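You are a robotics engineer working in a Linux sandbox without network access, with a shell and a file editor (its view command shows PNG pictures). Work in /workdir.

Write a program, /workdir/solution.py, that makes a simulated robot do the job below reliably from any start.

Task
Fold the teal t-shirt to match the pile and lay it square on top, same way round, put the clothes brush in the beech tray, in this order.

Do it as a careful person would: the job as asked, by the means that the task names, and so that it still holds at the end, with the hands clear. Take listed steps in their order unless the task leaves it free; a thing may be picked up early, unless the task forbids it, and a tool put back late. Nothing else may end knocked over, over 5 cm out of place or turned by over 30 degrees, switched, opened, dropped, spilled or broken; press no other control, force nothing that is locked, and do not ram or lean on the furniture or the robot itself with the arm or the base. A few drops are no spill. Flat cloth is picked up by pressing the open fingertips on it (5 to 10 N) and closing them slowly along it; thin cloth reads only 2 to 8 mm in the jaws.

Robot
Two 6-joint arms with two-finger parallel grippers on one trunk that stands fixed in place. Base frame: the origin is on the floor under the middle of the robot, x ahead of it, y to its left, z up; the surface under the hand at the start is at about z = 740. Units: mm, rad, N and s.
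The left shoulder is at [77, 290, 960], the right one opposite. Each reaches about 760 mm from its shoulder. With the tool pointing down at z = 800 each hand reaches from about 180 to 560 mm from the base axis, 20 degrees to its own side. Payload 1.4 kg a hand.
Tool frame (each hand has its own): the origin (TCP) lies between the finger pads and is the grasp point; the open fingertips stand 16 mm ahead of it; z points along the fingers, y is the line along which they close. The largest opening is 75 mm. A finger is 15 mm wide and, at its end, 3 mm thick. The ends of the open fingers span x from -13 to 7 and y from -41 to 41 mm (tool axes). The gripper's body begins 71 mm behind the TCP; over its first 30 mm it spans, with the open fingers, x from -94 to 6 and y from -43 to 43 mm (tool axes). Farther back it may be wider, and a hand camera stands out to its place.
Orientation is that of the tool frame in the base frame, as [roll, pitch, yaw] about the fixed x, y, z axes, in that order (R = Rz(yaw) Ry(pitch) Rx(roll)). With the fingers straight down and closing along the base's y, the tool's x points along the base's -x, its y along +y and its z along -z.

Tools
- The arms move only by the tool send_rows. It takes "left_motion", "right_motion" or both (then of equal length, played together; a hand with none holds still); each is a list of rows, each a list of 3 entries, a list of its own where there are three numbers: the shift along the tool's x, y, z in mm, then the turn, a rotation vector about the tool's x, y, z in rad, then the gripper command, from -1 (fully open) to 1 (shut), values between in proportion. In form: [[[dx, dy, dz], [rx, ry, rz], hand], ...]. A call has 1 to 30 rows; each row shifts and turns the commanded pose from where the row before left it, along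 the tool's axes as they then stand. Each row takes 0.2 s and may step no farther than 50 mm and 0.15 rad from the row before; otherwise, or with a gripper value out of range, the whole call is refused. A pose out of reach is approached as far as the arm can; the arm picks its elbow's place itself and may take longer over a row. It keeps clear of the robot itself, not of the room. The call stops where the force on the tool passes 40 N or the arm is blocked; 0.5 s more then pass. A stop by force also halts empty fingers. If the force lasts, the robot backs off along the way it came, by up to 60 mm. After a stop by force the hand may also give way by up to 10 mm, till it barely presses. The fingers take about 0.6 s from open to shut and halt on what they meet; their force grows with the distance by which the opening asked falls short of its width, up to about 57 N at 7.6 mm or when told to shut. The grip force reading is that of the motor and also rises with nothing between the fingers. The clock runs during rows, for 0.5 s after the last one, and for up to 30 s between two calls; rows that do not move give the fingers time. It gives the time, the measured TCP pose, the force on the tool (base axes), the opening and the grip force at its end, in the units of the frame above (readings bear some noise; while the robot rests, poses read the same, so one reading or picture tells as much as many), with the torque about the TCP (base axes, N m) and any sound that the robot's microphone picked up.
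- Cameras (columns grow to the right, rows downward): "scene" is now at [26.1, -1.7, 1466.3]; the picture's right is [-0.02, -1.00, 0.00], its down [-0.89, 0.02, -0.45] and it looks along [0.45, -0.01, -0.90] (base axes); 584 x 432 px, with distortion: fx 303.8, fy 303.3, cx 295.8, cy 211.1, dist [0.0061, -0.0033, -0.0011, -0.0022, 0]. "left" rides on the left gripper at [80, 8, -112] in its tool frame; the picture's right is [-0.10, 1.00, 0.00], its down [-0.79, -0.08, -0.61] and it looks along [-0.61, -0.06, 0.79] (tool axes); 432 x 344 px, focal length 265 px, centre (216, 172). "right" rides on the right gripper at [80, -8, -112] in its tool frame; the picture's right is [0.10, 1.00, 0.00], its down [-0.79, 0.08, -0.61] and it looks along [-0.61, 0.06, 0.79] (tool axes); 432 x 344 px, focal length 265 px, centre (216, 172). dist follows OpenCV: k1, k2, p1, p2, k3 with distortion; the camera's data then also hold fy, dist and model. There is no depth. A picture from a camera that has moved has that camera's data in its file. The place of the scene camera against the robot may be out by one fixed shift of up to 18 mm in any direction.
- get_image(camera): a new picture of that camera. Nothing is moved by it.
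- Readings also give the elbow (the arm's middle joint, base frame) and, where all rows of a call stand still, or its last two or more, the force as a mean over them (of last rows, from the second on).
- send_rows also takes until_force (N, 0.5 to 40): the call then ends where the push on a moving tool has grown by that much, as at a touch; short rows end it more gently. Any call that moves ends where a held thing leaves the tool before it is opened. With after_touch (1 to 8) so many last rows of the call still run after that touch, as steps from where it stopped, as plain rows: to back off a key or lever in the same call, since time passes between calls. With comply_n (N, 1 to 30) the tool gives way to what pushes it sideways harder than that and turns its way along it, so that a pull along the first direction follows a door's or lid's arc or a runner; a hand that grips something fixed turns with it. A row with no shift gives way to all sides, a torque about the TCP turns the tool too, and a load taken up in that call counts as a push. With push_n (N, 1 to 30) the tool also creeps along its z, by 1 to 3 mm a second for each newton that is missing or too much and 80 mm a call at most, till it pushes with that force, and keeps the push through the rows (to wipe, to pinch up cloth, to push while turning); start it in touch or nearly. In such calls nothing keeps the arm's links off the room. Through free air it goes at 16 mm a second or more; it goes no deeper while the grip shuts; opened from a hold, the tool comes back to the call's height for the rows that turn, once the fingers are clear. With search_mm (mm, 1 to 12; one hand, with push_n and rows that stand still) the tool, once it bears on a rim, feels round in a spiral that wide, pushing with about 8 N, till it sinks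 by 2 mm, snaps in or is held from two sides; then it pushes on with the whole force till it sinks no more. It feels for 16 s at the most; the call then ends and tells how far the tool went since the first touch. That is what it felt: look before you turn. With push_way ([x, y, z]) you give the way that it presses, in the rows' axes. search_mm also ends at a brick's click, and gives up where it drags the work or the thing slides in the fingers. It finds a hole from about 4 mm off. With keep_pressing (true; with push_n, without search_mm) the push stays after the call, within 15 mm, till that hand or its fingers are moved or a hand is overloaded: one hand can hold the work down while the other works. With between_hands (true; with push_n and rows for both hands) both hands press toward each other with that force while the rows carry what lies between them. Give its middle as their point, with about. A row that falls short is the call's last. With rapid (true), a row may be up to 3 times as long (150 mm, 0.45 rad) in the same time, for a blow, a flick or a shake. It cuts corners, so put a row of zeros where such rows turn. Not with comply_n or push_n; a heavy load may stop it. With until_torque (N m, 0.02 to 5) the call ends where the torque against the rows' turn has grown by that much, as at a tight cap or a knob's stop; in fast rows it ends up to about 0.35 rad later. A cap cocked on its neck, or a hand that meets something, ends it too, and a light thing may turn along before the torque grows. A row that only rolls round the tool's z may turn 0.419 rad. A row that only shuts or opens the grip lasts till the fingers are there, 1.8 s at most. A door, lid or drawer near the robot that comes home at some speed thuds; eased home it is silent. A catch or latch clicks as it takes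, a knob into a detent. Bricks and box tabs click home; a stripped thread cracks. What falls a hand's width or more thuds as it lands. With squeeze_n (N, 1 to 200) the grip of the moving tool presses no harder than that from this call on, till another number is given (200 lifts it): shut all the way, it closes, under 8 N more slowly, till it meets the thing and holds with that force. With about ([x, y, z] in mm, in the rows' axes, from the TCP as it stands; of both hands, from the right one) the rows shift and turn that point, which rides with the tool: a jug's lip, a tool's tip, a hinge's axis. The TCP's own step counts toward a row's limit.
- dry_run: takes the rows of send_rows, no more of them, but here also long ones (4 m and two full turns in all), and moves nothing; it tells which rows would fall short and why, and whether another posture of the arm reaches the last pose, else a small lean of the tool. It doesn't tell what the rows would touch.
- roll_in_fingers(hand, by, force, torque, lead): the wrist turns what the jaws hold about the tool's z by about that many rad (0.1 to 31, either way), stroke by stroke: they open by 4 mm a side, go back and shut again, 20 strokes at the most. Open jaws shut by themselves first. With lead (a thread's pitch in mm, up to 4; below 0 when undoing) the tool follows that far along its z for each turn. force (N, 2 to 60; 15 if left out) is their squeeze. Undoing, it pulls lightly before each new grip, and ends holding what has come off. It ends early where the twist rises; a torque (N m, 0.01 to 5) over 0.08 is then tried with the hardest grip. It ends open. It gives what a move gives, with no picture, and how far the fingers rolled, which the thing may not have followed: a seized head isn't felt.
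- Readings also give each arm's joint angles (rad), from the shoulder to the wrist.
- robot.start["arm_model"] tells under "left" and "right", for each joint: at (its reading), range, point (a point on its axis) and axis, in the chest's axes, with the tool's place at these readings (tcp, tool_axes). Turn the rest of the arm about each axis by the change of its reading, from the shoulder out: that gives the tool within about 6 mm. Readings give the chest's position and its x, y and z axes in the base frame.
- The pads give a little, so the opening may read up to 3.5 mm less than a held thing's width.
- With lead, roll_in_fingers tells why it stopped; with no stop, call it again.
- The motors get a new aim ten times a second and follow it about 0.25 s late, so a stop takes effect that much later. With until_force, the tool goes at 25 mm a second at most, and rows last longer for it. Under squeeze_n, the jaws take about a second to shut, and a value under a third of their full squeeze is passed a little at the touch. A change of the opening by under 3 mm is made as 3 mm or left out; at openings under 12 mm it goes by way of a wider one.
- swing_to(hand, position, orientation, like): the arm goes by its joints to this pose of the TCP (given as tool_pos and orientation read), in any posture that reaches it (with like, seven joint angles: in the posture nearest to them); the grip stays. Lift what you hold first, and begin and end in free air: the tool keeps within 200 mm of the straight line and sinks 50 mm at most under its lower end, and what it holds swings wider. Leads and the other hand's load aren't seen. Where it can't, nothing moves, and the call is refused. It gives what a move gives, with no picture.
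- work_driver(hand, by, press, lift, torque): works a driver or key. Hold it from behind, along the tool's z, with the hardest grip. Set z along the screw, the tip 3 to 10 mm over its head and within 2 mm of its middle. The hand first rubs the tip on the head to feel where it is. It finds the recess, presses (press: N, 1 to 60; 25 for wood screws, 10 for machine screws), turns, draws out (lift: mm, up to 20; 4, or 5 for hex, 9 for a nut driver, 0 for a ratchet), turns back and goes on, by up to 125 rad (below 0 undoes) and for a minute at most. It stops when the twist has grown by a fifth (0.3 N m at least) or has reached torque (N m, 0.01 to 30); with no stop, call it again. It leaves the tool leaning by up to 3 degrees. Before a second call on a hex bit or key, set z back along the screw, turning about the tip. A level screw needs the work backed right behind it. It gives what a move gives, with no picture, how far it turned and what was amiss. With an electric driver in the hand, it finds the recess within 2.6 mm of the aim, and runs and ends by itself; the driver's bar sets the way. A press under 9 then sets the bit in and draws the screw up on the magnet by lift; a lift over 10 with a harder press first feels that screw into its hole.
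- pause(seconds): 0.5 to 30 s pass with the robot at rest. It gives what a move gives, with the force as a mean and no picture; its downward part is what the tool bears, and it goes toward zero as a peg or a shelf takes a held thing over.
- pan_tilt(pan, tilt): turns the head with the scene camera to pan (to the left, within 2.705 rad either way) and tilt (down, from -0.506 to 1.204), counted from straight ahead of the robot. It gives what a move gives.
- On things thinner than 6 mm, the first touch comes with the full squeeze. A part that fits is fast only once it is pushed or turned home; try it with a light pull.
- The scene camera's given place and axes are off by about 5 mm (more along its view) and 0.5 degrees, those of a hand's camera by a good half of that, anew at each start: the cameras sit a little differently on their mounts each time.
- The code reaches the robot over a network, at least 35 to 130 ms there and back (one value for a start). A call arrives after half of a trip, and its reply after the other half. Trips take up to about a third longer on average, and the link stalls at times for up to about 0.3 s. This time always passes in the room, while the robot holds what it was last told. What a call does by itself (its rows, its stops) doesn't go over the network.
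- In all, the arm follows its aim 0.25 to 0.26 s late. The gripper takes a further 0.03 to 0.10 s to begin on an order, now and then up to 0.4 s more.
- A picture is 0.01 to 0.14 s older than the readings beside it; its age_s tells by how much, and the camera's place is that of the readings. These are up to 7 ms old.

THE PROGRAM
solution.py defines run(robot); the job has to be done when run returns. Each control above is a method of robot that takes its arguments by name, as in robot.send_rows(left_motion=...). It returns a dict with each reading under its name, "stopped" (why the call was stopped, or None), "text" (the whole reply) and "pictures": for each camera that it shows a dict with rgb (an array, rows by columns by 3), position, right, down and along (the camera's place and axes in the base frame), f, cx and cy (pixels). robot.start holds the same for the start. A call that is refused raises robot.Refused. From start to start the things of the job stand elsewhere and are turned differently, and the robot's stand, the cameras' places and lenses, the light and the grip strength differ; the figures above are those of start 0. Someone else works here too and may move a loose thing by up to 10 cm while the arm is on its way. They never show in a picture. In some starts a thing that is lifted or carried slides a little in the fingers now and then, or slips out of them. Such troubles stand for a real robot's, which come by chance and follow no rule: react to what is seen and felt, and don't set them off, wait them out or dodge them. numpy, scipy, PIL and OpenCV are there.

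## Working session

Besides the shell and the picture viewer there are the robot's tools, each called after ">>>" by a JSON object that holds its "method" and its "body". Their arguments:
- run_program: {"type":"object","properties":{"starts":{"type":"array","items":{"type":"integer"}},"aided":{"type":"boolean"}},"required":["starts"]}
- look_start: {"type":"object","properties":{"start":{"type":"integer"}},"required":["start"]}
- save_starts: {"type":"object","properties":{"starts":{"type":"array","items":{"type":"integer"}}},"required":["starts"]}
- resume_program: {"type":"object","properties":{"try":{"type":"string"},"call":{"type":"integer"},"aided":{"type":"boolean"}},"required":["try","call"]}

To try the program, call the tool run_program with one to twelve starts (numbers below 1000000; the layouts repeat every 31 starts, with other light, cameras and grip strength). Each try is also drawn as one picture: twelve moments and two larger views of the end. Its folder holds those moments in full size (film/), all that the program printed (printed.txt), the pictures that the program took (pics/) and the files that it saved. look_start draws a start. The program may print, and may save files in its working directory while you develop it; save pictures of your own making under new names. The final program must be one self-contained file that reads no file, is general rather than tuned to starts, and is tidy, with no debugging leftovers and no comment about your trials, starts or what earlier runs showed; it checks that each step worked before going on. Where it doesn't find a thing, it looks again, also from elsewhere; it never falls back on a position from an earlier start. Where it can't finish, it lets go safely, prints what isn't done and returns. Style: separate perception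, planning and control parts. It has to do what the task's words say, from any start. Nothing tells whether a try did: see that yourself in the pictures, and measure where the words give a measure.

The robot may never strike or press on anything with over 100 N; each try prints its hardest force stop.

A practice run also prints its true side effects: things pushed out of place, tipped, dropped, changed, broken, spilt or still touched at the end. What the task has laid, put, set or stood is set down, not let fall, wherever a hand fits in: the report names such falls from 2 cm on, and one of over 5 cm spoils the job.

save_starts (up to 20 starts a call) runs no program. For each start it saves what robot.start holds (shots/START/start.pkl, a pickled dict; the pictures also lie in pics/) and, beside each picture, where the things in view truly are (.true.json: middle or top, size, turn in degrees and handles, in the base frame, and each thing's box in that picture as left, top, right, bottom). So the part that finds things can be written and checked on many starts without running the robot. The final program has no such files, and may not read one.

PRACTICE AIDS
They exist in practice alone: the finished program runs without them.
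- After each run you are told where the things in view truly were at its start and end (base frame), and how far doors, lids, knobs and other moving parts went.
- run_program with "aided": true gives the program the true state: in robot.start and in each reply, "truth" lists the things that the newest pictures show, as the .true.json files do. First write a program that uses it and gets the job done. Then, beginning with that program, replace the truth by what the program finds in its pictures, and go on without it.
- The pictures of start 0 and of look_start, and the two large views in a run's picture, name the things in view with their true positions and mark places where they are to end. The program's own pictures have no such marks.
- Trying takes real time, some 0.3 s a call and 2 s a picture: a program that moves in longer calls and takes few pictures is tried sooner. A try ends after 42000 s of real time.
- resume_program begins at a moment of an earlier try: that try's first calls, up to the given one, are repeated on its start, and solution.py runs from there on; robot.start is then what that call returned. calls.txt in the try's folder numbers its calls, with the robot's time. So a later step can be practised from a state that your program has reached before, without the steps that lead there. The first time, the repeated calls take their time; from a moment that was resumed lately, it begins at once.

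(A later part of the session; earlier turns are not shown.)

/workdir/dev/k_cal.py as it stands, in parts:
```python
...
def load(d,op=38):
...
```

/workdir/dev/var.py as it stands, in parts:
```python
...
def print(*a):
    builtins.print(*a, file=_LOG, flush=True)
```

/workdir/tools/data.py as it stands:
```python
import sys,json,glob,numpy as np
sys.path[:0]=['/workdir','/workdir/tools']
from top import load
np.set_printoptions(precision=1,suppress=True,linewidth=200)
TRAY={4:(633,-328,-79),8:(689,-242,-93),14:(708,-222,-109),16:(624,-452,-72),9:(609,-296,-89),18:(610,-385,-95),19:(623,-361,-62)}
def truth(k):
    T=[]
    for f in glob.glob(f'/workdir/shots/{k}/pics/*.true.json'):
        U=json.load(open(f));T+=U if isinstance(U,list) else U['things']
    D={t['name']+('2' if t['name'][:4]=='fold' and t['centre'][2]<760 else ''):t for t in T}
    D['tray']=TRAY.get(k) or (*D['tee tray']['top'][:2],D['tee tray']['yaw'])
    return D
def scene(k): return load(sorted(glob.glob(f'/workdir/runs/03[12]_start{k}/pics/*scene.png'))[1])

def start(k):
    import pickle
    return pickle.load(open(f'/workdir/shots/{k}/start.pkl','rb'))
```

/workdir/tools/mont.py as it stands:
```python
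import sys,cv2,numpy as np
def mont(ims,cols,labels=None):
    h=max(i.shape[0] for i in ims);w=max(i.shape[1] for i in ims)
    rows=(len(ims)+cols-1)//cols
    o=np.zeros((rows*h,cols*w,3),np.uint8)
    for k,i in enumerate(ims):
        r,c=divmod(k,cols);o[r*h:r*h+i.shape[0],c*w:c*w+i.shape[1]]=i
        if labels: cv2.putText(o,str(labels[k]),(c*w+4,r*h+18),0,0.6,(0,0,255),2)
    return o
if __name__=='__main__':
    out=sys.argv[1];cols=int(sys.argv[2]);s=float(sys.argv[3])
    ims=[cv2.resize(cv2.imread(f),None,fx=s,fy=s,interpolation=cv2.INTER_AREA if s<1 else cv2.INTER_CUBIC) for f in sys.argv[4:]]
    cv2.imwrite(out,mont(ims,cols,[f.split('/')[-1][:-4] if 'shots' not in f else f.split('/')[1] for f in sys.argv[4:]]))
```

```bash
cd /workdir && cat src/c_kin.py src/e_ctl.py; cat mk.sh; cat dev/log.py
```

```text
# ---------------------------------------------------------------------------------------------
# Planning: the arms' geometry
# ---------------------------------------------------------------------------------------------

FINGERTIP = np.array([-3.0, 0.0, 16.0])
WRIST = np.array([-44.0, 0.0, -166.3])
UPPER_ARM, FOREARM, WRIST_LINK, SHOULDER_Z = 264.0, 252.2, 74.0, 960.0
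JOINT_GIVE = np.array([1.0, 1.0, 0.6, 5.0, 4.6, 4.6]) / 80e3  # rad per N mm
JOINT_LAG = np.array([3.5, 12.0, 7.0, 5.0]) / 1000  # rad by which friction holds the first four joints back
JOINT_SAG = np.array([0.0, 3.0, -3.0, 2.0]) / 1000
# Spheres round a hand, in tool axes (x, y, z, radius): camera, body, wrist.
HAND_HULL = np.array([[90, 0, -125, 24], [0, 40, -77, 7], [0, -40, -77, 7], [-92, 41, -78, 8], [-92, -41, -78, 8],
                      [-72, 0, -92, 24], [35, 0, -115, 16], [-44, 0, -125, 36], [-44, 0, -178, 40]], float)


def arm_base(hand):
    return np.array([60.0, 300.0 * SIDE[hand]])


def tool_axes(yaw=0.0, lean=0.0, toward=None):
    """Fingers down, closing square to the heading yaw, their tips leaning toward a heading (yaw if left out)."""
    upright = turn(UP * math.radians(yaw)) @ np.diag([-1.0, 1.0, -1.0])
    hinge = at(way((yaw if toward is None else toward) - 90), 0)
    return turn(hinge * math.radians(lean)) @ upright


class Arm:
    """An arm's posture for a given place of its fingertips and given tool axes (joint angles in rad)."""

    def __init__(self, hand, tip, axes):
        self.tip, self.axes = tip, axes
        self.tcp = tip - axes @ FINGERTIP
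        self.wrist = self.tcp + axes @ WRIST
        self.base = at(arm_base(hand), SHOULDER_Z)
        ahead = at(unit((self.wrist - self.base)[:2]), 0)
        self.hinge = np.array([-ahead[1], ahead[0], 0.0])
        pitch = math.atan2(axes[:, 2] @ ahead, axes[2, 2]) % (2 * math.pi)
        self.cuff = self.wrist - WRIST_LINK * (ahead * math.sin(pitch) + UP * math.cos(pitch))
        self.shoulder = self.base + 20.0 * ahead
        span = self.cuff - self.shoulder
        self.stretch = norm(span)
        bend = math.acos(min(1, max(-1, (self.stretch ** 2 - UPPER_ARM ** 2 - FOREARM ** 2) / (2 * UPPER_ARM * FOREARM))))
        self.lift = math.atan2(span @ ahead, span[2]) - math.atan2(FOREARM * math.sin(bend), UPPER_ARM + FOREARM * math.cos(bend))
        self.bend = bend + 0.24
        self.nod = pitch - self.lift - self.bend
        self.sway = math.asin(min(1, max(-1, axes[:, 2] @ self.hinge)))
        unrolled = ahead * math.cos(pitch) - UP * math.sin(pitch)
        self.roll = math.atan2(-unrolled @ axes[:, 1], unrolled @ axes[:, 0])
        self.elbow = self.shoulder + UPPER_ARM * (ahead * math.sin(self.lift) + UP * math.cos(self.lift))
        self.wrist_motor = self.wrist - 66.0 * unrolled
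        self.hull = self.tcp + HAND_HULL[:, :3] @ axes.T
        self.main_joints = np.array([math.atan2(ahead[1], ahead[0]), self.lift, self.bend, self.nod])

    def strain(self, floor=TABLE_Z):
        """By how much each joint limit, and the room to the floor and to the robot's plate, is overstepped."""
        joints = [(self.stretch - 510) / 150, self.lift - 2.0, self.bend - 2.85, abs(self.nod) - 1.48,
                  abs(self.sway) - 1.3, abs(self.roll) - 2.0]
        outside = self.hull.copy()
        outside[:, 1] = np.abs(outside[:, 1])
        outside -= PLATE_CORNER
        to_plate = np.linalg.norm(np.maximum(outside, 0), axis=1) + np.minimum(outside.max(1), 0)
        radii = HAND_HULL[:, 3]
        return np.maximum(np.concatenate([joints, (floor + 5 + radii - self.hull[:, 2]) / 120, (radii + 24 - to_plate) / 120]), 0)

    def spheres(self):
        links = [self.shoulder + t * (self.elbow - self.shoulder) for t in (0, 0.25, 0.5, 0.75)]
        links += [self.elbow + t * (self.cuff - self.elbow) for t in (0, 0.25, 0.5, 0.75, 1)]
        fingers = [self.tcp, self.tcp + self.axes @ np.array([-16.0, 0.0, -32.0])]
        radii = [52, 52, 52, 52, 66, 34, 34, 34, 53, 37, 16, 30]
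        return np.vstack([self.hull, links, self.wrist_motor, fingers]), np.concatenate([HAND_HULL[:, 3], radii])

    def gaps_to(self, other):
        (a, radii_a), (b, radii_b) = self.spheres(), other.spheres()
        return (np.linalg.norm(a[:, None] - b, axis=2) - radii_b).min(1) - radii_a

    def jacobian(self):
        """For each joint, the shift and the turn of the fingertips that it makes per rad."""
        pivots = np.array([self.base, self.shoulder, self.elbow, self.cuff, self.wrist, self.wrist])
        hinges = np.array([UP, self.hinge, self.hinge, self.hinge, unit(np.cross(self.hinge, self.wrist - self.cuff)), self.axes[:, 2]])
        return np.hstack([np.cross(hinges, self.tip - pivots), hinges])

    def flaws(self):
        """The shifts and turns of the fingertips that come from unread flaws of likely size: in the joints and in the arm's seat."""
        joints = self.jacobian()
        offsets = np.radians([1.2, 3, 3, 3.5, 2, 3.5])
        gains = 0.025 * np.array([*(self.main_joints - (0, 0.8, 1.6, 0.7)), self.sway, self.roll])
        sags = joints[:, 2] * (0, 0.7e-4, 1e-4, 1.5e-4, 0, 0)
        seat = np.block([[8 * np.eye(3), np.zeros((3, 3))], [0.008 * np.cross(np.eye(3), self.tip - self.base), 0.008 * np.eye(3)]])
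        return np.vstack([offsets[:, None] * joints, gains[:, None] * joints, (sags[:, None] * joints)[1:4], seat[:5]])

    def changed(self, shift_and_turn):
        return self.tip + shift_and_turn[:3], turn(shift_and_turn[3:]) @ self.axes

    def nudged(self, angles):
        """The pose that results when the first joints are turned on by small angles."""
        return self.changed(angles @ self.jacobian()[:len(angles)])

    def braced(self, force):
        """The pose to ask for so that the soft joints hold this one against a force on the fingertips."""
        return self.nudged(-JOINT_GIVE * (self.jacobian()[:, :3] @ force))


def settle(tips, wishes, free=None, floor=TABLE_Z, other=None, level=False):
    """The tool axes nearest to the wished ones that the arms can take up, and the strain that is left.

    Turning about the direction free costs less. other is the posture of an arm that holds still.
    With level, a hand's two fingertips stay at the same height.
    """
    hands = list(tips)
    tips = {h: at(tips[h], max(tips[h][2], floor)) for h in hands}
    weight = np.eye(3) if free is None else np.eye(3) - 0.6 * np.outer(free, free)

    def strains(turns):
        arms = [Arm(h, tips[h], turn(r) @ wishes[h]) for h, r in zip(hands, turns.reshape(-1, 3))]
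        parts = [arm.strain(floor) for arm in arms]
        parts += [[level * arm.axes[2, 1]] for arm in arms]
        arms += [other] if other else []
        if len(arms) == 2:
            parts.append(np.maximum(25 - arms[0].gaps_to(arms[1]), 0) / 200)
        return np.concatenate(parts)

    def costs(turns):
        return np.concatenate([(turns.reshape(-1, 3) @ weight).ravel(), 15 * strains(turns)])

    def lean_out(h):
        hinge = at(way(heading(tips[h][:2] - arm_base(h)) - 90), 0)
        return min((hinge * a for a in np.arange(-0.4, 1.9, 0.1)),
                   key=lambda r: math.hypot(norm(r), 15 * norm(Arm(h, tips[h], turn(r) @ wishes[h]).strain(floor))))

    turns = np.zeros(3 * len(hands))
    if np.abs(strains(turns)).max() > 0.01:
        first = np.concatenate([lean_out(h) for h in hands])
        turns = first + least_squares(lambda r: costs(first + r), turns, bounds=(-0.7, 0.7), x_scale=0.1, max_nfev=40, ftol=1e-3).x
    return {h: turn(r) @ wishes[h] for h, r in zip(hands, turns.reshape(-1, 3))}, np.abs(strains(turns)).max()


@dataclass
class Stop:
    """A point on the hands' way: fingertip places, wished tool axes and openings, each by hand.

    What is left out stays as it was. The way there is made in steps of at most pace mm, in rows rows at least.
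    loads are the forces (N) that the fingertips are to bear there.
    """
    tips: dict
    axes: dict = field(default_factory=dict)
    opening: float = None
    pace: float = 30.0
    rows: int = 1
    free: np.ndarray = None
    floor: float = TABLE_Z
    loads: dict = field(default_factory=dict)


# ---------------------------------------------------------------------------------------------
# Control: moving the arms
# ---------------------------------------------------------------------------------------------

class Hands:
    """Plays ways on the robot. aim is each hand's last goal as a true pose; told and sent are poses as they are read."""

    def __init__(self, robot):
        self.robot = robot
        self.reply = robot.start
        self.squeeze = 50.0
        self.calibration = {h: Calibration(h) for h in HANDS}
        self.told = {h: self.reading(h) for h in HANDS}
        self.aim, self.sent = dict(self.told), dict(self.told)
        self.drag = {h: np.zeros(4) for h in HANDS}
        self.jaws = {h: 0.0 if self.grip_force(h) > 5 else min(self.opening(h), FULL_OPENING) for h in HANDS}

    def reading(self, hand):
        axes = Rotation.from_euler("xyz", self.reply[hand + "_orientation"]).as_matrix()
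        return np.array(self.reply[hand + "_tool_pos"], float) + axes @ FINGERTIP, axes

    def pose(self, hand):
        return self.calibration[hand].true_pose(*self.reading(hand))

    def tip(self, hand):
        return self.pose(hand)[0]

    def opening(self, hand):
        return self.reply[hand + "_opening"]

    def grip_force(self, hand):
        return self.reply[hand + "_grasp_force"]

    def move(self, *stops):
        """Takes the hands through the stops."""
        hands = [h for h in HANDS if any(h in stop.tips for stop in stops)]
        course = [{h: (*self.told[h], self.jaws[h]) for h in hands}]
        for stop in stops:
            course += self.leg(course[-1], stop)
        course, setbacks = course[1:], 0
        while course:
            size = math.ceil(len(course) / math.ceil(len(course) / 30))
            part, course = course[:size], course[size:]
            if not self.send(part):
                setbacks += 1
                course = self.rejoin(part, course, setbacks)

    def leg(self, start, stop):
        """The poses, row by row, that lead from start to a stop."""
        other = next((Arm(h, *self.aim[h]) for h in HANDS if h not in stop.tips), None)
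        wishes = {h: stop.axes.get(h, self.aim[h][1]) for h in stop.tips}
        axes, self.strain = settle(stop.tips, wishes, stop.free, stop.floor, other)
        self.aim.update({h: (np.array(stop.tips[h], float), axes[h]) for h in axes})

        def eased(poses):
            tips = {h: poses[h][0] for h in stop.tips}
            axes = settle(tips, {h: poses[h][1] for h in tips}, stop.free, stop.floor - 10, other)[0]
            return {h: (tips[h], axes[h]) for h in tips}

        end = dict(start)
        for h, pose in eased({h: self.calibration[h].read_pose(*self.aim[h]) for h in axes}).items():
            end[h] = (*Arm(h, *pose).braced(stop.loads.get(h, np.zeros(3))), start[h][2] if stop.opening is None else stop.opening)
        poses = [start]
        for pose in self.between(start, end, min(stop.pace, 41), stop.rows):
            if not stop.loads and min(pose[h][0][2] for h in stop.tips) > stop.floor + 8:
                pose.update({h: (*better, pose[h][2]) for h, better in eased(pose).items()})
            poses += self.between(poses[-1], pose, 42, 1, 0.13)
        return poses[1:]

    @staticmethod
    def between(start, end, pace, rows, turn_pace=0.12):
        turns = {h: rotvec_of(start[h][1].T @ end[h][1]) for h in start}
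        for h in start:
            travel = norm(end[h][0] - start[h][0]) + 17 * norm(turns[h])
            rows = max(rows, math.ceil(travel / pace), math.ceil(norm(turns[h]) / turn_pace))
        return [{h: (start[h][0] + t * (end[h][0] - start[h][0]), start[h][1] @ turn(t * turns[h]),
                     start[h][2] + t * (end[h][2] - start[h][2])) for h in start} for t in np.arange(1, rows + 1) / rows]

    def send(self, poses):
        """One call of rows. Tells whether they were all played in full."""
        motion = {}
        for h in poses[0]:
            rows = []
            for *wanted, self.jaws[h] in (pose[h] for pose in poses):
                (last_tip, last_axes), (tip, axes) = self.sent[h], self.lead(h, *wanted)
                shift = last_axes.T @ (tip - axes @ FINGERTIP - last_tip) + FINGERTIP
                grip = float(np.clip(1 - 2 * self.jaws[h] / FULL_OPENING, -1, 1))
                rows.append([shift.tolist(), rotvec_of(last_axes.T @ axes).tolist(), grip])
                self.told[h], self.sent[h] = wanted, (tip, axes)
            motion[h + "_motion"] = rows
        self.reply = self.robot.send_rows(squeeze_n=self.squeeze, **motion)
        short = [h for h in poses[0] if self.reply["stopped"] or h + " hand out of reach" in self.reply["text"]]
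        for h in short:
            self.told[h] = self.sent[h] = self.reading(h)
            self.drag[h] = np.zeros(4)
        return not short

    def lead(self, hand, tip, axes):
        """The pose to send for a wanted one: ahead of it by what friction holds the moving joints back."""
        arm = Arm(hand, tip, axes)
        moved = arm.main_joints - Arm(hand, *self.told[hand]).main_joints
        self.drag[hand] = np.clip(self.drag[hand] + np.clip(moved / 0.012, -0.5, 0.5), -1, 1)
        return arm.nudged((JOINT_LAG * self.drag[hand] - JOINT_SAG))

    def rejoin(self, part, rest, setbacks):
        """After a call that fell short: the poses that lead from where the hands are on along their way."""
        here = {h: (*self.told[h], self.jaws[h]) for h in part[0]}
        gaps = [max(norm(here[h][0] - pose[h][0]) for h in here) for pose in part]
        if setbacks > 3 or min(gaps) > 60 or "blocked" in (self.reply["stopped"] or ""):
            self.aim.update({h: self.pose(h) for h in here})
            raise Trouble("an arm could not follow its way")
        if self.reply["stopped"]:
            rest = part[min(int(np.argmin(gaps)) + 1, len(part) - 1):] + rest
        return self.between(here, rest[0], 30, 1) + rest[1:] if rest else []

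    def pinch(self, places, axes, opening, top=TABLE_Z, clear=18.0, press=6.0):
        """Presses the open fingertips on the cloth at the places and closes them along it."""
        places = {h: places[h] + axes[h][:2, 0] * np.clip(30 * axes[h][2, 0], -7, 7) for h in places}

        def over(height, offsets=None):
            return {h: at(places[h] + (offsets[h] if offsets else 0), top + height) for h in places}

        self.move(Stop(over(clear + 45), axes, opening, pace=48), Stop(over(clear), axes, pace=18))
        trim = {h: np.clip(0.6 * (places[h] - self.tip(h)[:2]), -6, 6) for h in places}
        firm, light = ({h: part * press * UP for h in places} for part in (1.0, 0.8))
        self.move(Stop(over(4, trim), axes, pace=6), Stop(over(3, trim), axes, pace=8, loads=light),
                  Stop(over(-1, trim), axes, 15, rows=math.ceil((opening - 15) / 6), loads=firm),
                  Stop(over(0, trim), axes, 0, loads=firm), Stop(over(3, trim), axes, rows=3, loads=light))

    def skim(self, groups, way_off):
        """Moves just above the table, group by group, and makes up for the height by which each group ends off.

        Where a hand is kept from its way, both go straight up instead.
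        """
        trim = {h: 0.0 for h in HANDS}
        for stops in groups:
            self.move(*[replace(stop, tips={h: tip + trim[h] * UP for h, tip in stop.tips.items()}) for stop in stops])
            for h, tip in stops[-1].tips.items():
                high = self.tip(h)[2] - tip[2]
                trim[h] = float(np.clip(trim[h] - high * (0.7 if high > 0 else 0.3), -10, 3))
                if high > 12 or norm(self.tip(h) - tip) > 28:
                    return self.move(Stop({h: at(self.tip(h), 860) for h in stops[-1].tips}, pace=20))
        self.move(*way_off)

    def let_go(self, hands, opening, rise=60.0):
        """Opens the fingers where they are and draws them off."""
        self.move(Stop({h: self.aim[h][0] + 3 * UP for h in hands}, opening=opening, rows=3),
                  Stop({h: self.aim[h][0] + rise * unit(UP - self.aim[h][1][:, 2]) for h in hands}, pace=15))

    def park(self, wide=350.0):
        """Takes both hands up and aside, out of the scene camera's view of the table."""
        rest = {h: np.array([330.0, wide * SIDE[h], 1090.0]) for h in HANDS}
        hands = [h for h in HANDS if norm(self.aim[h][0] - rest[h]) > 1]
        if hands:
            self.move(Stop({h: np.maximum(self.aim[h][0], (270, -np.inf, 880)) for h in hands}, pace=45),
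                      Stop({h: rest[h] for h in hands}, {h: tool_axes(10 * SIDE[h], 40) for h in hands}, pace=48))
cd /workdir; cat src/[a-y]_*.py dev/log.py "$@" > solution.py; python3 -m py_compile solution.py; date


import time, builtins, os, pickle, traceback
_LOG = open("log.txt", "w") if os.getcwd() != "/workdir" else None
_T0 = time.time()
_N = [0]
DATA = []


def log(*a):
    builtins.print(*a, file=_LOG, flush=True)


def _where():
    return ">".join(f.name for f in traceback.extract_stack() if f.name in dir(Job) + ["park", "pinch", "let_go", "calibrate"] and f.name not in ("work", "__init__"))


def _b(b):
    return f"Box(np.array([{b.middle[0]:.0f}., {b.middle[1]:.0f}]), {b.heading:.1f}, ({b.size[0]:.0f}, {b.size[1]:.0f}))" if isinstance(b, Box) else type(b).__name__


def _send(self, poses, old=Hands.send):
    ok = old(self, poses)
    _N[0] += 1
    L = self.reply
    log(f"#{_N[0]} {_where()} t={L['time_s']} wall={time.time()-_T0:.0f}", L['stopped'] or "")
    for h in poses[0]:
        p, R = self.pose(h)
        log(f"    {h[0]} tip={p.round()} err={np.round(p-self.aim[h][0])} rot={np.degrees(norm(rotvec_of(R @ self.aim[h][1].T))):.0f} z={R[:,2].round(2)} y={R[:,1].round(2)} F={np.round(L[h+'_ft_force'])} op={L[h+'_opening']} gf={L[h+'_grasp_force']:.0f}")
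    extra = [l for l in L["text"].split("\n") if not l.startswith(("time_s", "left_", "right_", "left joints", "right joints", "chest", "head", "stops so far"))]
    if extra and _LOG:
        log("   TEXT", extra)
    return ok


def _leg(self, start, stop, old=Hands.leg):
    out = old(self, start, stop)
    off = {h: round(np.degrees(norm(rotvec_of(stop.axes[h].T @ self.aim[h][1])))) for h in stop.axes if h in stop.tips and stop.floor == 745 and stop.tips[h][2] < 755}
    if self.strain > 0.03 or max(off.values(), default=0) > 6:
        log("   !! strain", _where(), round(self.strain, 2), off, {h: np.round(p).tolist() for h, p in stop.tips.items()})
    return out


def _picture(self, camera):
    r = self.robot.get_image(camera=camera)
    _N[0] += 1
    T = r.get("truth", [])
    T = T if isinstance(T, list) else T.get("things", [])
    log(f"#{_N[0]} pic {camera} {_where()}")
    for t in T if camera == "scene" else []:
        if t["name"].startswith("folded") or t["name"] == "clothes brush":
            log("   truth", t["name"][:7], t["centre"], t["yaw"] + 90)
    DATA.append(dict(n=_N[0], cam=camera, tag=_where(), truth=T, fix=self.fix, pic=r["pictures"][camera], poses={h: self.hands.reading(h) for h in HANDS}, op={h: self.hands.opening(h) for h in HANDS}, cal={h: (c.mount, c.sizes) for h, c in self.hands.calibration.items()}))
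    if _LOG:
        pickle.dump(DATA, open("data.pkl", "wb"))
    return r["pictures"][camera]


def _find(self, name, finder, fresh=True, old=Eyes.find):
    out = old(self, name, finder, fresh)
    log("   SEEN", name, _b(out))
    return out


def _spy(name):
    old = globals()[name]

    def new(*a, **k):
        out = old(*a, **k)
        log("   NOTE", name, _b(out) if isinstance(out, Box) or out is None else np.round(out).tolist())
        return out
    globals()[name] = new


for _n in ("plan_strip", "plan_brush_rest", "measure_strip", "plan_arcs", "find_brush", "follow_tray"):
    _spy(_n)
Hands.send, Hands.leg, Eyes.picture, Eyes.find = _send, _leg, _picture, _find


def _learn(self, *a, old=Calibration.learn):
    old(self, *a)
    p = a[0][-1].arm
    log("   NOTE cal", self.hand, np.round(self.true_pose(p.tip, p.axes)[0] - p.tip), np.round(np.degrees((self.sizes @ p.flaws())[3:])), np.round(self.mount[:3]))


Calibration.learn = _learn
_EYES = []


def _eyes(self, *a, old=Eyes.__init__):
    old(self, *a)
    _EYES.append(self)


def _pinch(self, places, *a, old=Hands.pinch, **k):
    old(self, places, *a, **k)
    for h in places:
        log("   PINCH", h, places[h].round(), self.opening(h))
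        _EYES[-1].picture(h)


Eyes.__init__, Hands.pinch = _eyes, _pinch
```

```bash
cd /workdir && cat tools/rep.py; ls; ls tries | tail -15; python3 tools/show.py 037 strip,laid,end -k 1,3,5,8,12,13,17 -c 6
```

```text
"""rep.py RUN : one line a start: pinches, strip, berth error, packet against the top box, pile against its start"""
import sys;sys.path.insert(0,'/workdir/tools')
from show import *
I=lambda v:' '.join(f'{x:.0f}' for x in np.ravel(v))
def shirt(x): return next((t for t in x['truth'] if t['name'].startswith('teal')),None)
def packet(x):
    B=boxes(x);t=shirt(x)
    if not B or not t: return '-'
    c=B[0].local(np.array(t['corners'])[:,:2]);c=[c[np.argmax(c@d)] for d in ((1,1),(1,-1),(-1,1),(-1,-1))]
    h=B[0].local(np.array(t['own_corners'])[:2,:2])
    return f"top L{c[0][1]:.0f} R{-c[1][1]:.0f} a{c[0][0]:.0f},{c[1][0]:.0f} fold L{c[2][1]:.0f} R{-c[3][1]:.0f} a{c[2][0]:.0f},{c[3][0]:.0f} neck {I(B[0].local(np.array(t['neck'][:2])))} hem {I(h[:,0])} z{t['top_z']-776:.0f}"
def rel(B,ref): return '/'.join(I([*r.local(b.middle),wrap(b.heading-r.heading)]) for b,r in zip(B,ref))
if __name__=='__main__':
  for d in runs(sys.argv[1],[int(k) for k in sys.argv[2:]]):
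    D=pickle.load(open(d+'/data.pkl','rb'));L=open(d+'/log.txt').read()
    s=f"{num(d)}: "+' '.join(h[0]+o for h,o in re.findall(r'PINCH (\w+) .* ([\d.]+)\n',L))
    x=pick(D,'berth');t=shirt(x);B=boxes(x)
    if t and B:
        c=B[0].local(np.array(t['corners'])[:,:2]);c=np.array([c[np.argmax(c@d)] for d in ((1,1),(1,-1),(-1,1),(-1,-1))]);s+=f" | strip {I(c[:,1]*[1,-1,1,-1])} gap {c[2:,0].mean()-117:.0f}"
    s+=' | '+packet(pick(D,'end'))+'\n      berth '+rel(B[1:],B)+' drag '+rel(boxes(pick(D,'laid'))[:1],B)+' back '+rel(boxes(pick(D,'back')),boxes(D[1]))+' end '+rel(boxes(pick(D,'end')),boxes(D[1]))
    T={t['name']:t for t in pick(D,'end')['truth']};b=T.get('clothes brush');tr=T.get('tee tray')
    if b and tr: s+=' brush '+I([*Box(np.array(tr['top'][:2]),tr['yaw'],0).local(np.array(b['centre'][:2])),b['centre'][2]-761,b['tilt']])
    print(s,'TEXT%d'%L.count('TEXT') if 'TEXT' in L else '')
__pycache__
dev
mk.sh
pics
runs
shots
solution.py
src
start0
tools
vls: cannot access 'tries': No such file or directory
usage: show.py [-h] [-k [K ...]] [-s S] [-c C] run t
show.py: error: argument -k: invalid int value: '1,3,5,8,12,13,17'
```

```bash
cd /workdir && cat tools/show.py; ls runs | tail -13; ls runs/037_start1 runs/037_start1/film; python3 tools/show.py 037 end -k 1 3 5 8 12 13 17 -c 4
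```

```text
"""show.py RUN what[,what] [-k starts] : rectified crops (strip, berth, laid, end) with the true boxes"""
import sys,glob,re,pickle,argparse
sys.path.insert(0,'/workdir/tools')
from data import *
from solution import *
from mont import mont
def runs(r,k=None):
    D=[d for x in r.split(',') for d in glob.glob(f'/workdir/runs/{x}_*')]
    return [d for d in sorted(D,key=lambda d:[int(x) for x in re.findall(r'\d+',d)]) if (not k or num(d) in k) and os.path.exists(d+'/data.pkl')]
def num(d): return int(re.findall(r'\d+',d)[1])
def pick(D,what):
    S=[x for x in D if x['cam']=='scene']
    f=dict(first=('survey',-1),strip=('see_shirt',0),pushed=('fetch_pile>see_pile',0),berth=('fetch_pile',-1),laid=('fold_onto',0),tidy=('fold_onto',-1),back=('return_pile',0),end=('',-1))[what]
    S=[x for x in S if f[0] in x['tag']] or S[-1:]
    return S[f[1]]
def boxes(x): return [Box(np.array(t['centre'][:2]),t['yaw']+90,(244,215)) for t in sorted((t for t in x['truth'] if t['name'][:4]=='fold'),key=lambda t:-t['centre'][2])]
def crop(x,b,half,z,s):
    A,L=np.meshgrid(np.arange(half[0],-half[0],-1/s),np.arange(half[1],-half[1],-1/s),indexing='ij')
    P=b.middle+np.stack([A,L],-1)@b.axes()
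    return (255*(np.nan_to_num(Camera(x['pic'],x['fix'] if x['fix'] is not None else np.zeros(6)).colours(np.dstack([P,A*0+z])))[:,:,::-1]/255)**.7).astype('u1').copy()
if __name__=='__main__':
    a=argparse.ArgumentParser();a.add_argument('run');a.add_argument('t');a.add_argument('-k',type=int,nargs='*');a.add_argument('-s',type=float,default=.7);a.add_argument('-c',type=int,default=6);a=a.parse_args()
    ims=[];R=runs(a.run,a.k)
    for d in R:
        D=pickle.load(open(d+'/data.pkl','rb'));col=[]
        for w in a.t.split(','):
            x=pick(D,w);B=boxes(x)
            if w=='strip': im=crop(x,Box(np.array([424.,177]),77,0),(270,170),746,a.s)
            elif w=='first': im=crop(x,Box(np.array([460.,100]),0,0),(280,170),746,a.s)
            elif w=='berth': im=crop(x,Box(np.array([394.,47]),77,0),(400,170),746,a.s)
            else:
                if not B:
                    v=View(Camera(x['pic'],x['fix']));B=[follow_pile(v,find_pile(v),TOPPED_PILE)]
                im=crop(x,B[0],(170,170),793,a.s)
                for b,c in zip(B[:1],((0,0,255),)): cv2.polylines(im,[np.round((170-B[0].local(b.corners()))*a.s)[:,::-1].astype('i4')],True,c)
            col.append(im)
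        ims.append(np.vstack(col) if len(R)>1 else mont(col,len(col)))
    cv2.imwrite('/workdir/v/a.png',mont(ims,min(a.c,len(ims)),[num(d) for d in R]))
036_start4
037_start0
037_start1
037_start10
037_start12
037_start13
037_start16
037_start17
037_start2
037_start3
037_start5
037_start7
037_start8
runs/037_start1:
calls.txt
data.pkl
film
film.png
log.txt
pics
printed.txt
solution.py

runs/037_start1/film:
00_0s.png
01_18s.png
02_37s.png
03_67s.png
04_81s.png
05_107s.png
06_127s.png
07_145s.png
08_172s.png
09_205s.png
10_230s.png
11_262s.png
```

View /workdir/v/a.png

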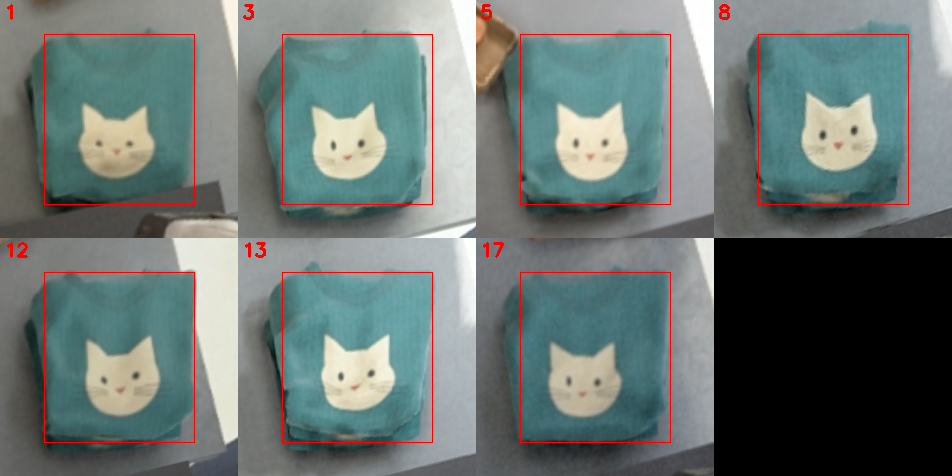

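```bash
cd /workdir && python3 tools/show.py 037 berth,laid,back -k 1 3 5 8 12 13 17 -c 7 -s 0.62; cat tools/data.py; cat tools/lg.sh tools/seen.sh; python3 - <<'E'
import pickle
D=pickle.load(open('runs/037_start1/data.pkl','rb'))
for t in D[-1]['truth']:
    if t['name'][:4] in('teal','fold'): print(t)
E
```

```text
import sys,json,glob,numpy as np
sys.path[:0]=['/workdir','/workdir/tools']
from top import load
np.set_printoptions(precision=1,suppress=True,linewidth=200)
TRAY={4:(633,-328,-79),8:(689,-242,-93),14:(708,-222,-109),16:(624,-452,-72),9:(609,-296,-89),18:(610,-385,-95),19:(623,-361,-62)}
def truth(k):
    T=[]
    for f in glob.glob(f'/workdir/shots/{k}/pics/*.true.json'):
        U=json.load(open(f));T+=U if isinstance(U,list) else U['things']
    D={t['name']+('2' if t['name'][:4]=='fold' and t['centre'][2]<760 else ''):t for t in T}
    D['tray']=TRAY.get(k) or (*D['tee tray']['top'][:2],D['tee tray']['yaw'])
    return D
def scene(k): return load(sorted(glob.glob(f'/workdir/runs/03[12]_start{k}/pics/*scene.png'))[1])

def start(k):
    import pickle
    return pickle.load(open(f'/workdir/shots/{k}/start.pkl','rb'))
#!/bin/sh
# lg.sh RUNDIR [pattern] : compact log
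grep -v "truth c" $1/log.txt | sed -e 's/ y=\[[^]]*\]//; s/ gf=.*//; s/ wall=[0-9]*//; s/\. / /g; s/\.\]/]/g; s/  */ /g' | awk '/^#/{printf "\n"} {printf "%s", $0}' | grep -v ">park" | grep -E "${2:-.}" | cut -c1-260
#!/bin/sh
# seen.sh RUNDIR : what was seen, against the truth
grep -E "pic |SEEN|NOTE|truth|!!|TEXT" $1/log.txt | grep -v ndarray | sed -e 's/Box(np.array(//; s/\.0//g; s/\.,/,/g; s/  */ /g; s/truth //; s/)//g' | awk '/^#/{printf "\n"} {printf "%s", $0}' | grep -E "${2:-.}" | cut -c1-330
{'name': 'teal t-shirt', 'centre': [297.0, -352.0, 792.0], 'corners': [[376.0, -489.0, 791.0], [418.0, -266.0, 775.0], [205.0, -242.0, 801.0], [179.0, -415.0, 807.0]], 'top_z': 814.0, 'own_corners': [[403.0, -354.0, 789.0], [385.0, -428.0, 789.0], [353.0, -326.0, 791.0], [345.0, -393.0, 792.0]], 'lies_open': 0.29, 'neck': [415.0, -376.0, 782.0]}
{'name': 'folded teal t-shirt', 'centre': [298.0, -363.0, 771.0], 'size': [215.0, 244.0, 21.0], 'yaw': -102.0, 'tilt': 0, 'foot_top_z': [761.0, 781.0]}
{'name': 'folded teal t-shirt', 'centre': [309.0, -357.0, 750.0], 'size': [215.0, 244.0, 21.0], 'yaw': -95.0, 'tilt': 0, 'foot_top_z': [738.0, 762.0]}
```

View /workdir/v/a.png

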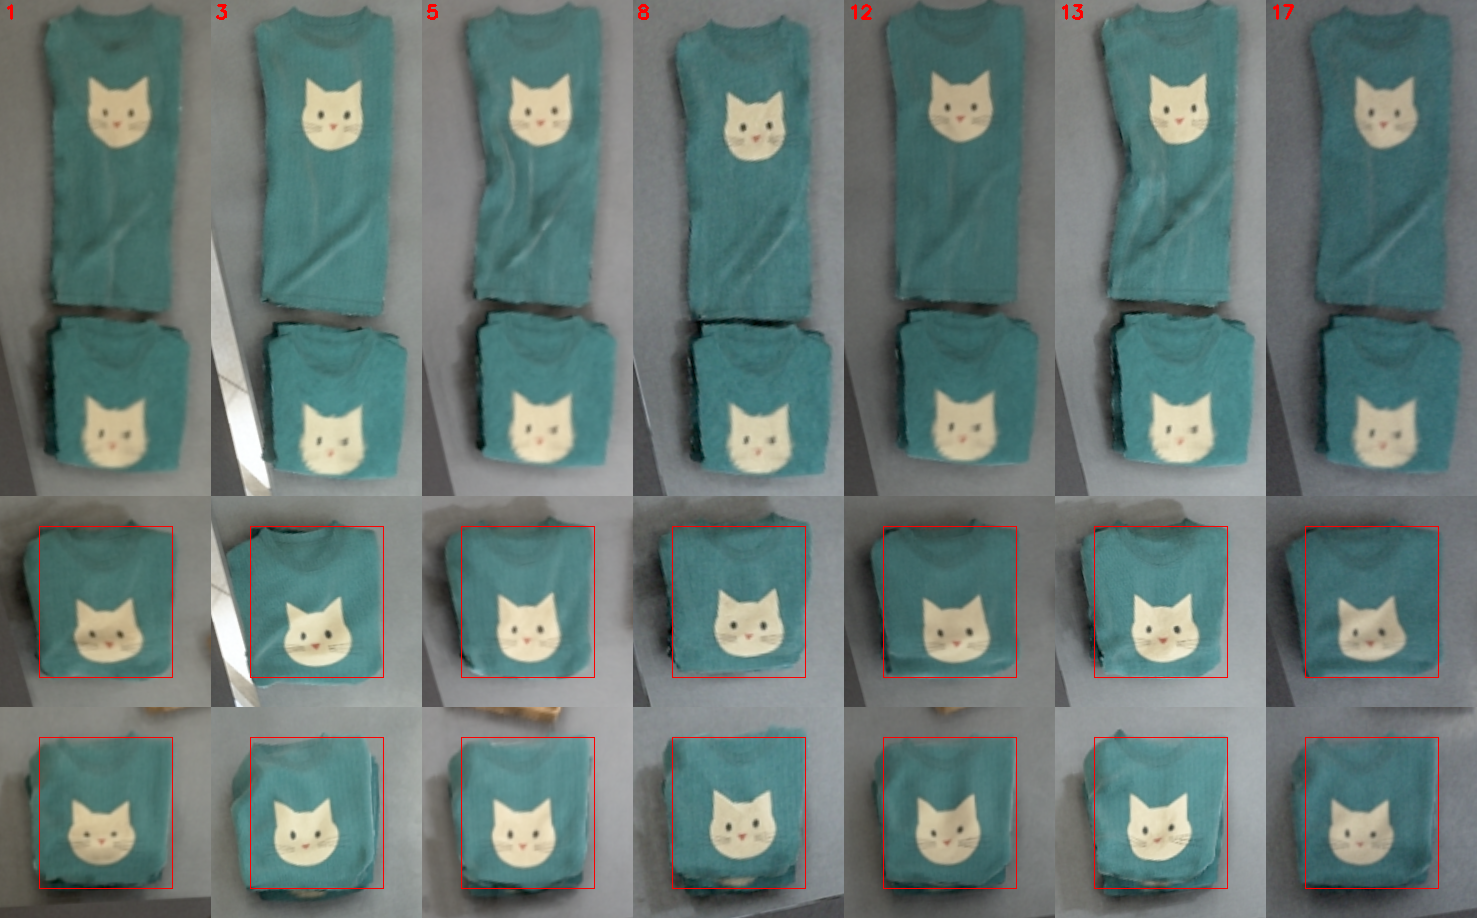

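```bash
cd /workdir && for k in 0 2 7 10 1 5 8; do echo "== $k"; sh tools/seen.sh runs/037_start$k "fetch|tray Box|plan_strip" | cut -c1-300 | head -7; done
```

```text
== 0
#3 pic scene survey clothes [303, 333, 756] 204 folded [306, -395, 771] -1 folded [303, -392, 750] -3 SEEN pile [306, -394], -1.8, (234, 204 SEEN tray [521, -364], 84.1, (191, 102 NOTE find_brush [304, 334], 24, (118, 43 SEEN brush [304, 334], 24, (118, 43 NOTE plan_strip [434, 177], 77, (460, 216 N
#54 pic scene fetch_pile>see_strip>see_shirt clothes [281, 537, 756] 260 folded [306, -395, 771] -1 folded [303, -392, 750] -3 NOTE measure_strip [436, 191], 76, (471, 204 SEEN pile [306, -394], -1.7, (234, 204 NOTE plan_arcs [[94, 4], [94, 42]]
#66 pic scene fetch_pile>push_pile>see_pile clothes [281, 537, 756] 260 folded [276, -192, 771] 35 folded [272, -194, 750] 34 SEEN pile [276, -193], 34.1, (234, 204 NOTE plan_arcs [[-31, 6]] !! strain fetch_pile>push_pile 0 {'right': 47} {'right': [170, -81, 748]} TEXT ["right hand out of reach, app
#71 pic scene fetch_pile>push_pile>see_pile clothes [281, 537, 756] 260 folded [276, -192, 771] 35 folded [272, -194, 750] 34 SEEN pile [276, -193], 34.3, (234, 204 NOTE plan_arcs [[-31, 6]] !! strain fetch_pile>push_pile 0 {'right': 47} {'right': [170, -81, 748]} TEXT ["right hand out of reach, app
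#76 pic scene fetch_pile>push_pile>see_pile clothes [281, 537, 756] 260 folded [276, -192, 771] 35 folded [272, -194, 750] 34 SEEN pile [276, -193], 34.2, (234, 204 NOTE plan_arcs [[-31, 6]] !! strain fetch_pile>push_pile 0 {'right': 47} {'right': [170, -81, 748]} TEXT ["right hand out of reach, app
#81 pic scene fetch_pile>push_pile>see_pile clothes [281, 537, 756] 260 folded [276, -192, 771] 35 folded [272, -194, 750] 34 SEEN pile [276, -193], 34.2, (234, 204 NOTE plan_arcs [[-31, 6]] !! strain fetch_pile>push_pile 0 {'right': 47} {'right': [170, -81, 748]} TEXT ["right hand out of reach, app
#86 pic scene fetch_pile>push_pile>see_pile clothes [281, 537, 756] 260 folded [276, -192, 771] 35 folded [272, -194, 750] 34 SEEN pile [276, -193], 34.3, (234, 204
== 2
#3 pic scene survey clothes [289, 319, 756] -57 folded [313, -376, 771] 3 folded [311, -371, 750] 0 SEEN pile [316, -376], 2, (234, 204 SEEN tray [529, -377], -88, (191, 102 NOTE find_brush [291, 320], -57.4, (118, 43 SEEN brush [291, 320], -57.4, (118, 43 NOTE plan_strip [434, 177], 77, (460, 216 N
#54 pic scene fetch_pile>see_strip>see_shirt clothes [284, 540, 756] 81 folded [313, -376, 771] 3 folded [311, -371, 750] 0 NOTE measure_strip [443, 198], 74.5, (470, 211 SEEN pile [316, -376], 2.1, (234, 204 NOTE plan_arcs [[90, 3], [90, 40]]
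#66 pic scene fetch_pile>push_pile>see_pile clothes [284, 540, 756] 81 folded [277, -181, 771] 40 folded [273, -184, 750] 38 SEEN pile [279, -182], 39.2, (234, 204 TEXT ["right hand out of reach, approached as far as the arm can: row 18 (row 18: the arm would meet the robot's body; short by 17 mm an
#70 pic scene fetch_pile>see_pile clothes [284, 540, 756] 81 folded [277, -181, 771] 40 folded [273, -184, 750] 38
#71 pic scene fetch_pile>see_pile clothes [284, 540, 756] 81 folded [277, -181, 771] 40 folded [273, -184, 750] 38
#72 pic scene fetch_pile>see_pile clothes [284, 540, 756] 81 folded [277, -181, 771] 40 folded [273, -184, 750] 38
#73 pic scene fetch_pile>see_pile clothes [284, 540, 756] 81 folded [277, -181, 771] 40 folded [273, -184, 750] 38
== 7
#3 pic scene survey clothes [424, 396, 756] 96 folded [307, -304, 771] 1 folded [304, -301, 750] -2 SEEN pile [306, -305], -0, (234, 204 SEEN tray [551, -203], 80.4, (191, 102 NOTE find_brush [426, 395], -84.1, (118, 43 SEEN brush [426, 395], -84.1, (118, 43 NOTE plan_strip [434, 177], 77, (460, 216
#54 pic scene fetch_pile>see_strip>see_shirt clothes [286, 531, 756] 80 folded [307, -304, 771] 1 folded [304, -301, 750] -2 NOTE measure_strip [439, 187], 75, (466, 201 SEEN pile [306, -305], -0.1, (234, 204 NOTE plan_arcs [[101, 45]]
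#62 pic scene fetch_pile>push_pile>see_pile clothes [286, 531, 756] 80 folded [271, -192, 771] 38 folded [268, -194, 750] 37 SEEN pile [270, -194], 37.3, (234, 204 NOTE plan_arcs [[-30, 5]] !! strain fetch_pile>push_pile 0.22 {} {'right': [161, -85, 780]} !! strain fetch_pile>push_pile 0 {'right': 5
#67 pic scene fetch_pile>push_pile>see_pile clothes [286, 531, 756] 80 folded [271, -192, 771] 38 folded [268, -194, 750] 37 SEEN pile [270, -194], 37.2, (234, 204 NOTE plan_arcs [[-30, 5]] !! strain fetch_pile>push_pile 0.22 {} {'right': [161, -85, 780]} !! strain fetch_pile>push_pile 0 {'right': 5
#72 pic scene fetch_pile>push_pile>see_pile clothes [286, 531, 756] 80 folded [271, -192, 771] 38 folded [268, -194, 750] 37 SEEN pile [270, -194], 37.1, (234, 204 NOTE plan_arcs [[-30, 5]] !! strain fetch_pile>push_pile 0.22 {} {'right': [161, -85, 780]} !! strain fetch_pile>push_pile 0 {'right': 5
#77 pic scene fetch_pile>push_pile>see_pile clothes [286, 531, 756] 80 folded [271, -192, 771] 38 folded [268, -194, 750] 37 SEEN pile [270, -194], 37.4, (234, 204 NOTE plan_arcs [[-30, 5]] !! strain fetch_pile>push_pile 0.22 {} {'right': [161, -85, 780]} !! strain fetch_pile>push_pile 0 {'right': 5
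#82 pic scene fetch_pile>push_pile>see_pile clothes [286, 531, 756] 80 folded [271, -192, 771] 38 folded [268, -194, 750] 37 SEEN pile [270, -194], 37.2, (234, 204
== 10
#3 pic scene survey clothes [310, 463, 756] 69 folded [312, -294, 771] 2 folded [309, -290, 750] -1 SEEN pile [312, -294], 1.1, (234, 204 SEEN tray [533, -172], 79.9, (191, 102 NOTE find_brush [310, 464], 69.4, (118, 43 SEEN brush [310, 464], 69.4, (118, 43 NOTE plan_strip [419, 177], 77, (460, 216 
#55 pic scene fetch_pile>see_strip>see_shirt clothes [286, 534, 756] 80 folded [312, -294, 771] 2 folded [309, -290, 750] -1 NOTE measure_strip [425, 192], 76.5, (470, 203 SEEN pile [312, -294], 1.2, (234, 204 NOTE plan_arcs [[89, 40]]
#63 pic scene fetch_pile>push_pile>see_pile clothes [286, 534, 756] 80 folded [287, -190, 771] 33 folded [285, -191, 750] 30 SEEN pile [287, -191], 31.7, (234, 204 NOTE plan_arcs [[-24, 7]] !! strain fetch_pile>push_pile 0 {'right': 43} {'right': [177, -80, 748]} TEXT ["right hand out of reach, appr
#68 pic scene fetch_pile>push_pile>see_pile clothes [286, 534, 756] 80 folded [287, -190, 771] 33 folded [285, -191, 750] 30 SEEN pile [287, -190], 31.9, (234, 204 NOTE plan_arcs [[-24, 6]] !! strain fetch_pile>push_pile 0 {'right': 43} {'right': [177, -79, 748]} TEXT ["right hand out of reach, appr
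#73 pic scene fetch_pile>push_pile>see_pile clothes [286, 534, 756] 80 folded [287, -190, 771] 33 folded [285, -191, 750] 30 SEEN pile [287, -191], 31.8, (234, 204 NOTE plan_arcs [[-24, 7]] !! strain fetch_pile>push_pile 0 {'right': 43} {'right': [177, -80, 748]} TEXT ["right hand out of reach, appr
#78 pic scene fetch_pile>push_pile>see_pile clothes [286, 534, 756] 80 folded [287, -190, 771] 33 folded [285, -191, 750] 30 SEEN pile [287, -191], 32, (234, 204 NOTE plan_arcs [[-23, 6]] !! strain fetch_pile>push_pile 0 {'right': 43} {'right': [177, -80, 748]} TEXT ["right hand out of reach, approa
#83 pic scene fetch_pile>push_pile>see_pile clothes [286, 534, 756] 80 folded [287, -190, 771] 33 folded [285, -191, 750] 30 SEEN pile [286, -191], 31.9, (234, 204
== 1
#3 pic scene survey clothes [266, 273, 756] 89 folded [311, -351, 771] 5 folded [312, -344, 750] 2 SEEN pile [313, -349], 3.5, (234, 204 SEEN tray [578, -378], -77.1, (191, 102 NOTE find_brush [268, 275], -90.7, (118, 43 SEEN brush [268, 275], -90.7, (118, 43 NOTE plan_strip [434, 177], 77, (460, 21
#54 pic scene fetch_pile>see_strip>see_shirt clothes [283, 531, 756] 260 folded [311, -351, 771] 5 folded [312, -344, 750] 2 NOTE measure_strip [433, 181], 75.8, (471, 210 SEEN pile [313, -349], 3.7, (234, 204 NOTE plan_arcs [[68, 15], [68, 30]]
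#66 pic scene fetch_pile>push_pile>see_pile clothes [283, 531, 756] 260 folded [262, -207, 771] 42 folded [258, -209, 750] 40 SEEN pile [264, -207], 41.5, (234, 204
#74 pic scene fetch_pile>see_pile clothes [283, 531, 756] 260 folded [343, -180, 771] 74 folded [342, -174, 750] 72 SEEN pile [344, -178], 73.1, (234, 204 NOTE measure_strip [433, 181], 75.8, (472, 210
== 5
#3 pic scene survey clothes [455, 420, 756] 193 folded [361, -311, 771] 1 folded [358, -307, 750] -1 SEEN pile [359, -308], 0.6, (234, 204 SEEN tray [615, -212], 70.4, (191, 102 NOTE find_brush [450, 420], 12.8, (118, 43 SEEN brush [450, 420], 12.8, (118, 43 NOTE plan_strip [434, 177], 77, (460, 216
#54 pic scene fetch_pile>see_strip>see_shirt clothes [287, 535, 756] 261 folded [361, -311, 771] 1 folded [358, -307, 750] -1 NOTE measure_strip [438, 187], 76.1, (468, 208 SEEN pile [359, -308], 0.6, (234, 204 NOTE plan_arcs [[95, 36]]
#62 pic scene fetch_pile>push_pile>see_pile clothes [287, 535, 756] 261 folded [334, -210, 771] 34 folded [331, -213, 750] 32 SEEN pile [332, -210], 34, (234, 204
#70 pic scene fetch_pile>see_pile clothes [287, 535, 756] 261 folded [356, -176, 771] 74 folded [361, -170, 750] 72 SEEN pile [356, -172], 73.9, (234, 204 NOTE measure_strip [438, 186], 76, (471, 208
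== 8
#3 pic scene survey clothes [487, 446, 756] 2 folded [357, -292, 771] -1 folded [354, -291, 750] -4 SEEN pile [356, -291], -2.3, (234, 204 SEEN tray [690, -241], 87.5, (191, 102 NOTE find_brush [489, 447], 3.3, (118, 43 SEEN brush [489, 447], 3.3, (118, 43 NOTE plan_strip [434, 177], 77, (460, 216 N
#54 pic scene fetch_pile>see_strip>see_shirt clothes [286, 531, 756] 80 folded [357, -292, 771] -1 folded [354, -291, 750] -4 NOTE measure_strip [439, 181], 76.7, (476, 206 SEEN pile [356, -291], -2.3, (234, 204 NOTE plan_arcs [[64, 28]]
#62 pic scene fetch_pile>push_pile>see_pile clothes [286, 531, 756] 80 folded [354, -212, 771] 17 folded [354, -208, 750] 16 SEEN pile [354, -213], 17.7, (234, 204
#70 pic scene fetch_pile>see_pile clothes [286, 531, 756] 80 folded [365, -188, 771] 73 folded [367, -184, 750] 71 SEEN pile [366, -188], 72.7, (234, 204
#76 pic scene fetch_pile>see_pile clothes [286, 531, 756] 80 folded [364, -189, 771] 76 folded [367, -183, 750] 74 SEEN pile [364, -188], 75.2, (234, 204
#82 pic scene fetch_pile>see_pile clothes [286, 531, 756] 80 folded [364, -191, 771] 77 folded [368, -185, 750] 74 SEEN pile [368, -178], 74.7, (234, 204
#88 pic scene fetch_pile>see_pile clothes [286, 531, 756] 80 folded [360, -191, 771] 76 folded [362, -184, 750] 73 SEEN pile [363, -175], 75.1, (234, 204 NOTE measure_strip [432, 168], 78.3, (462, 205
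```

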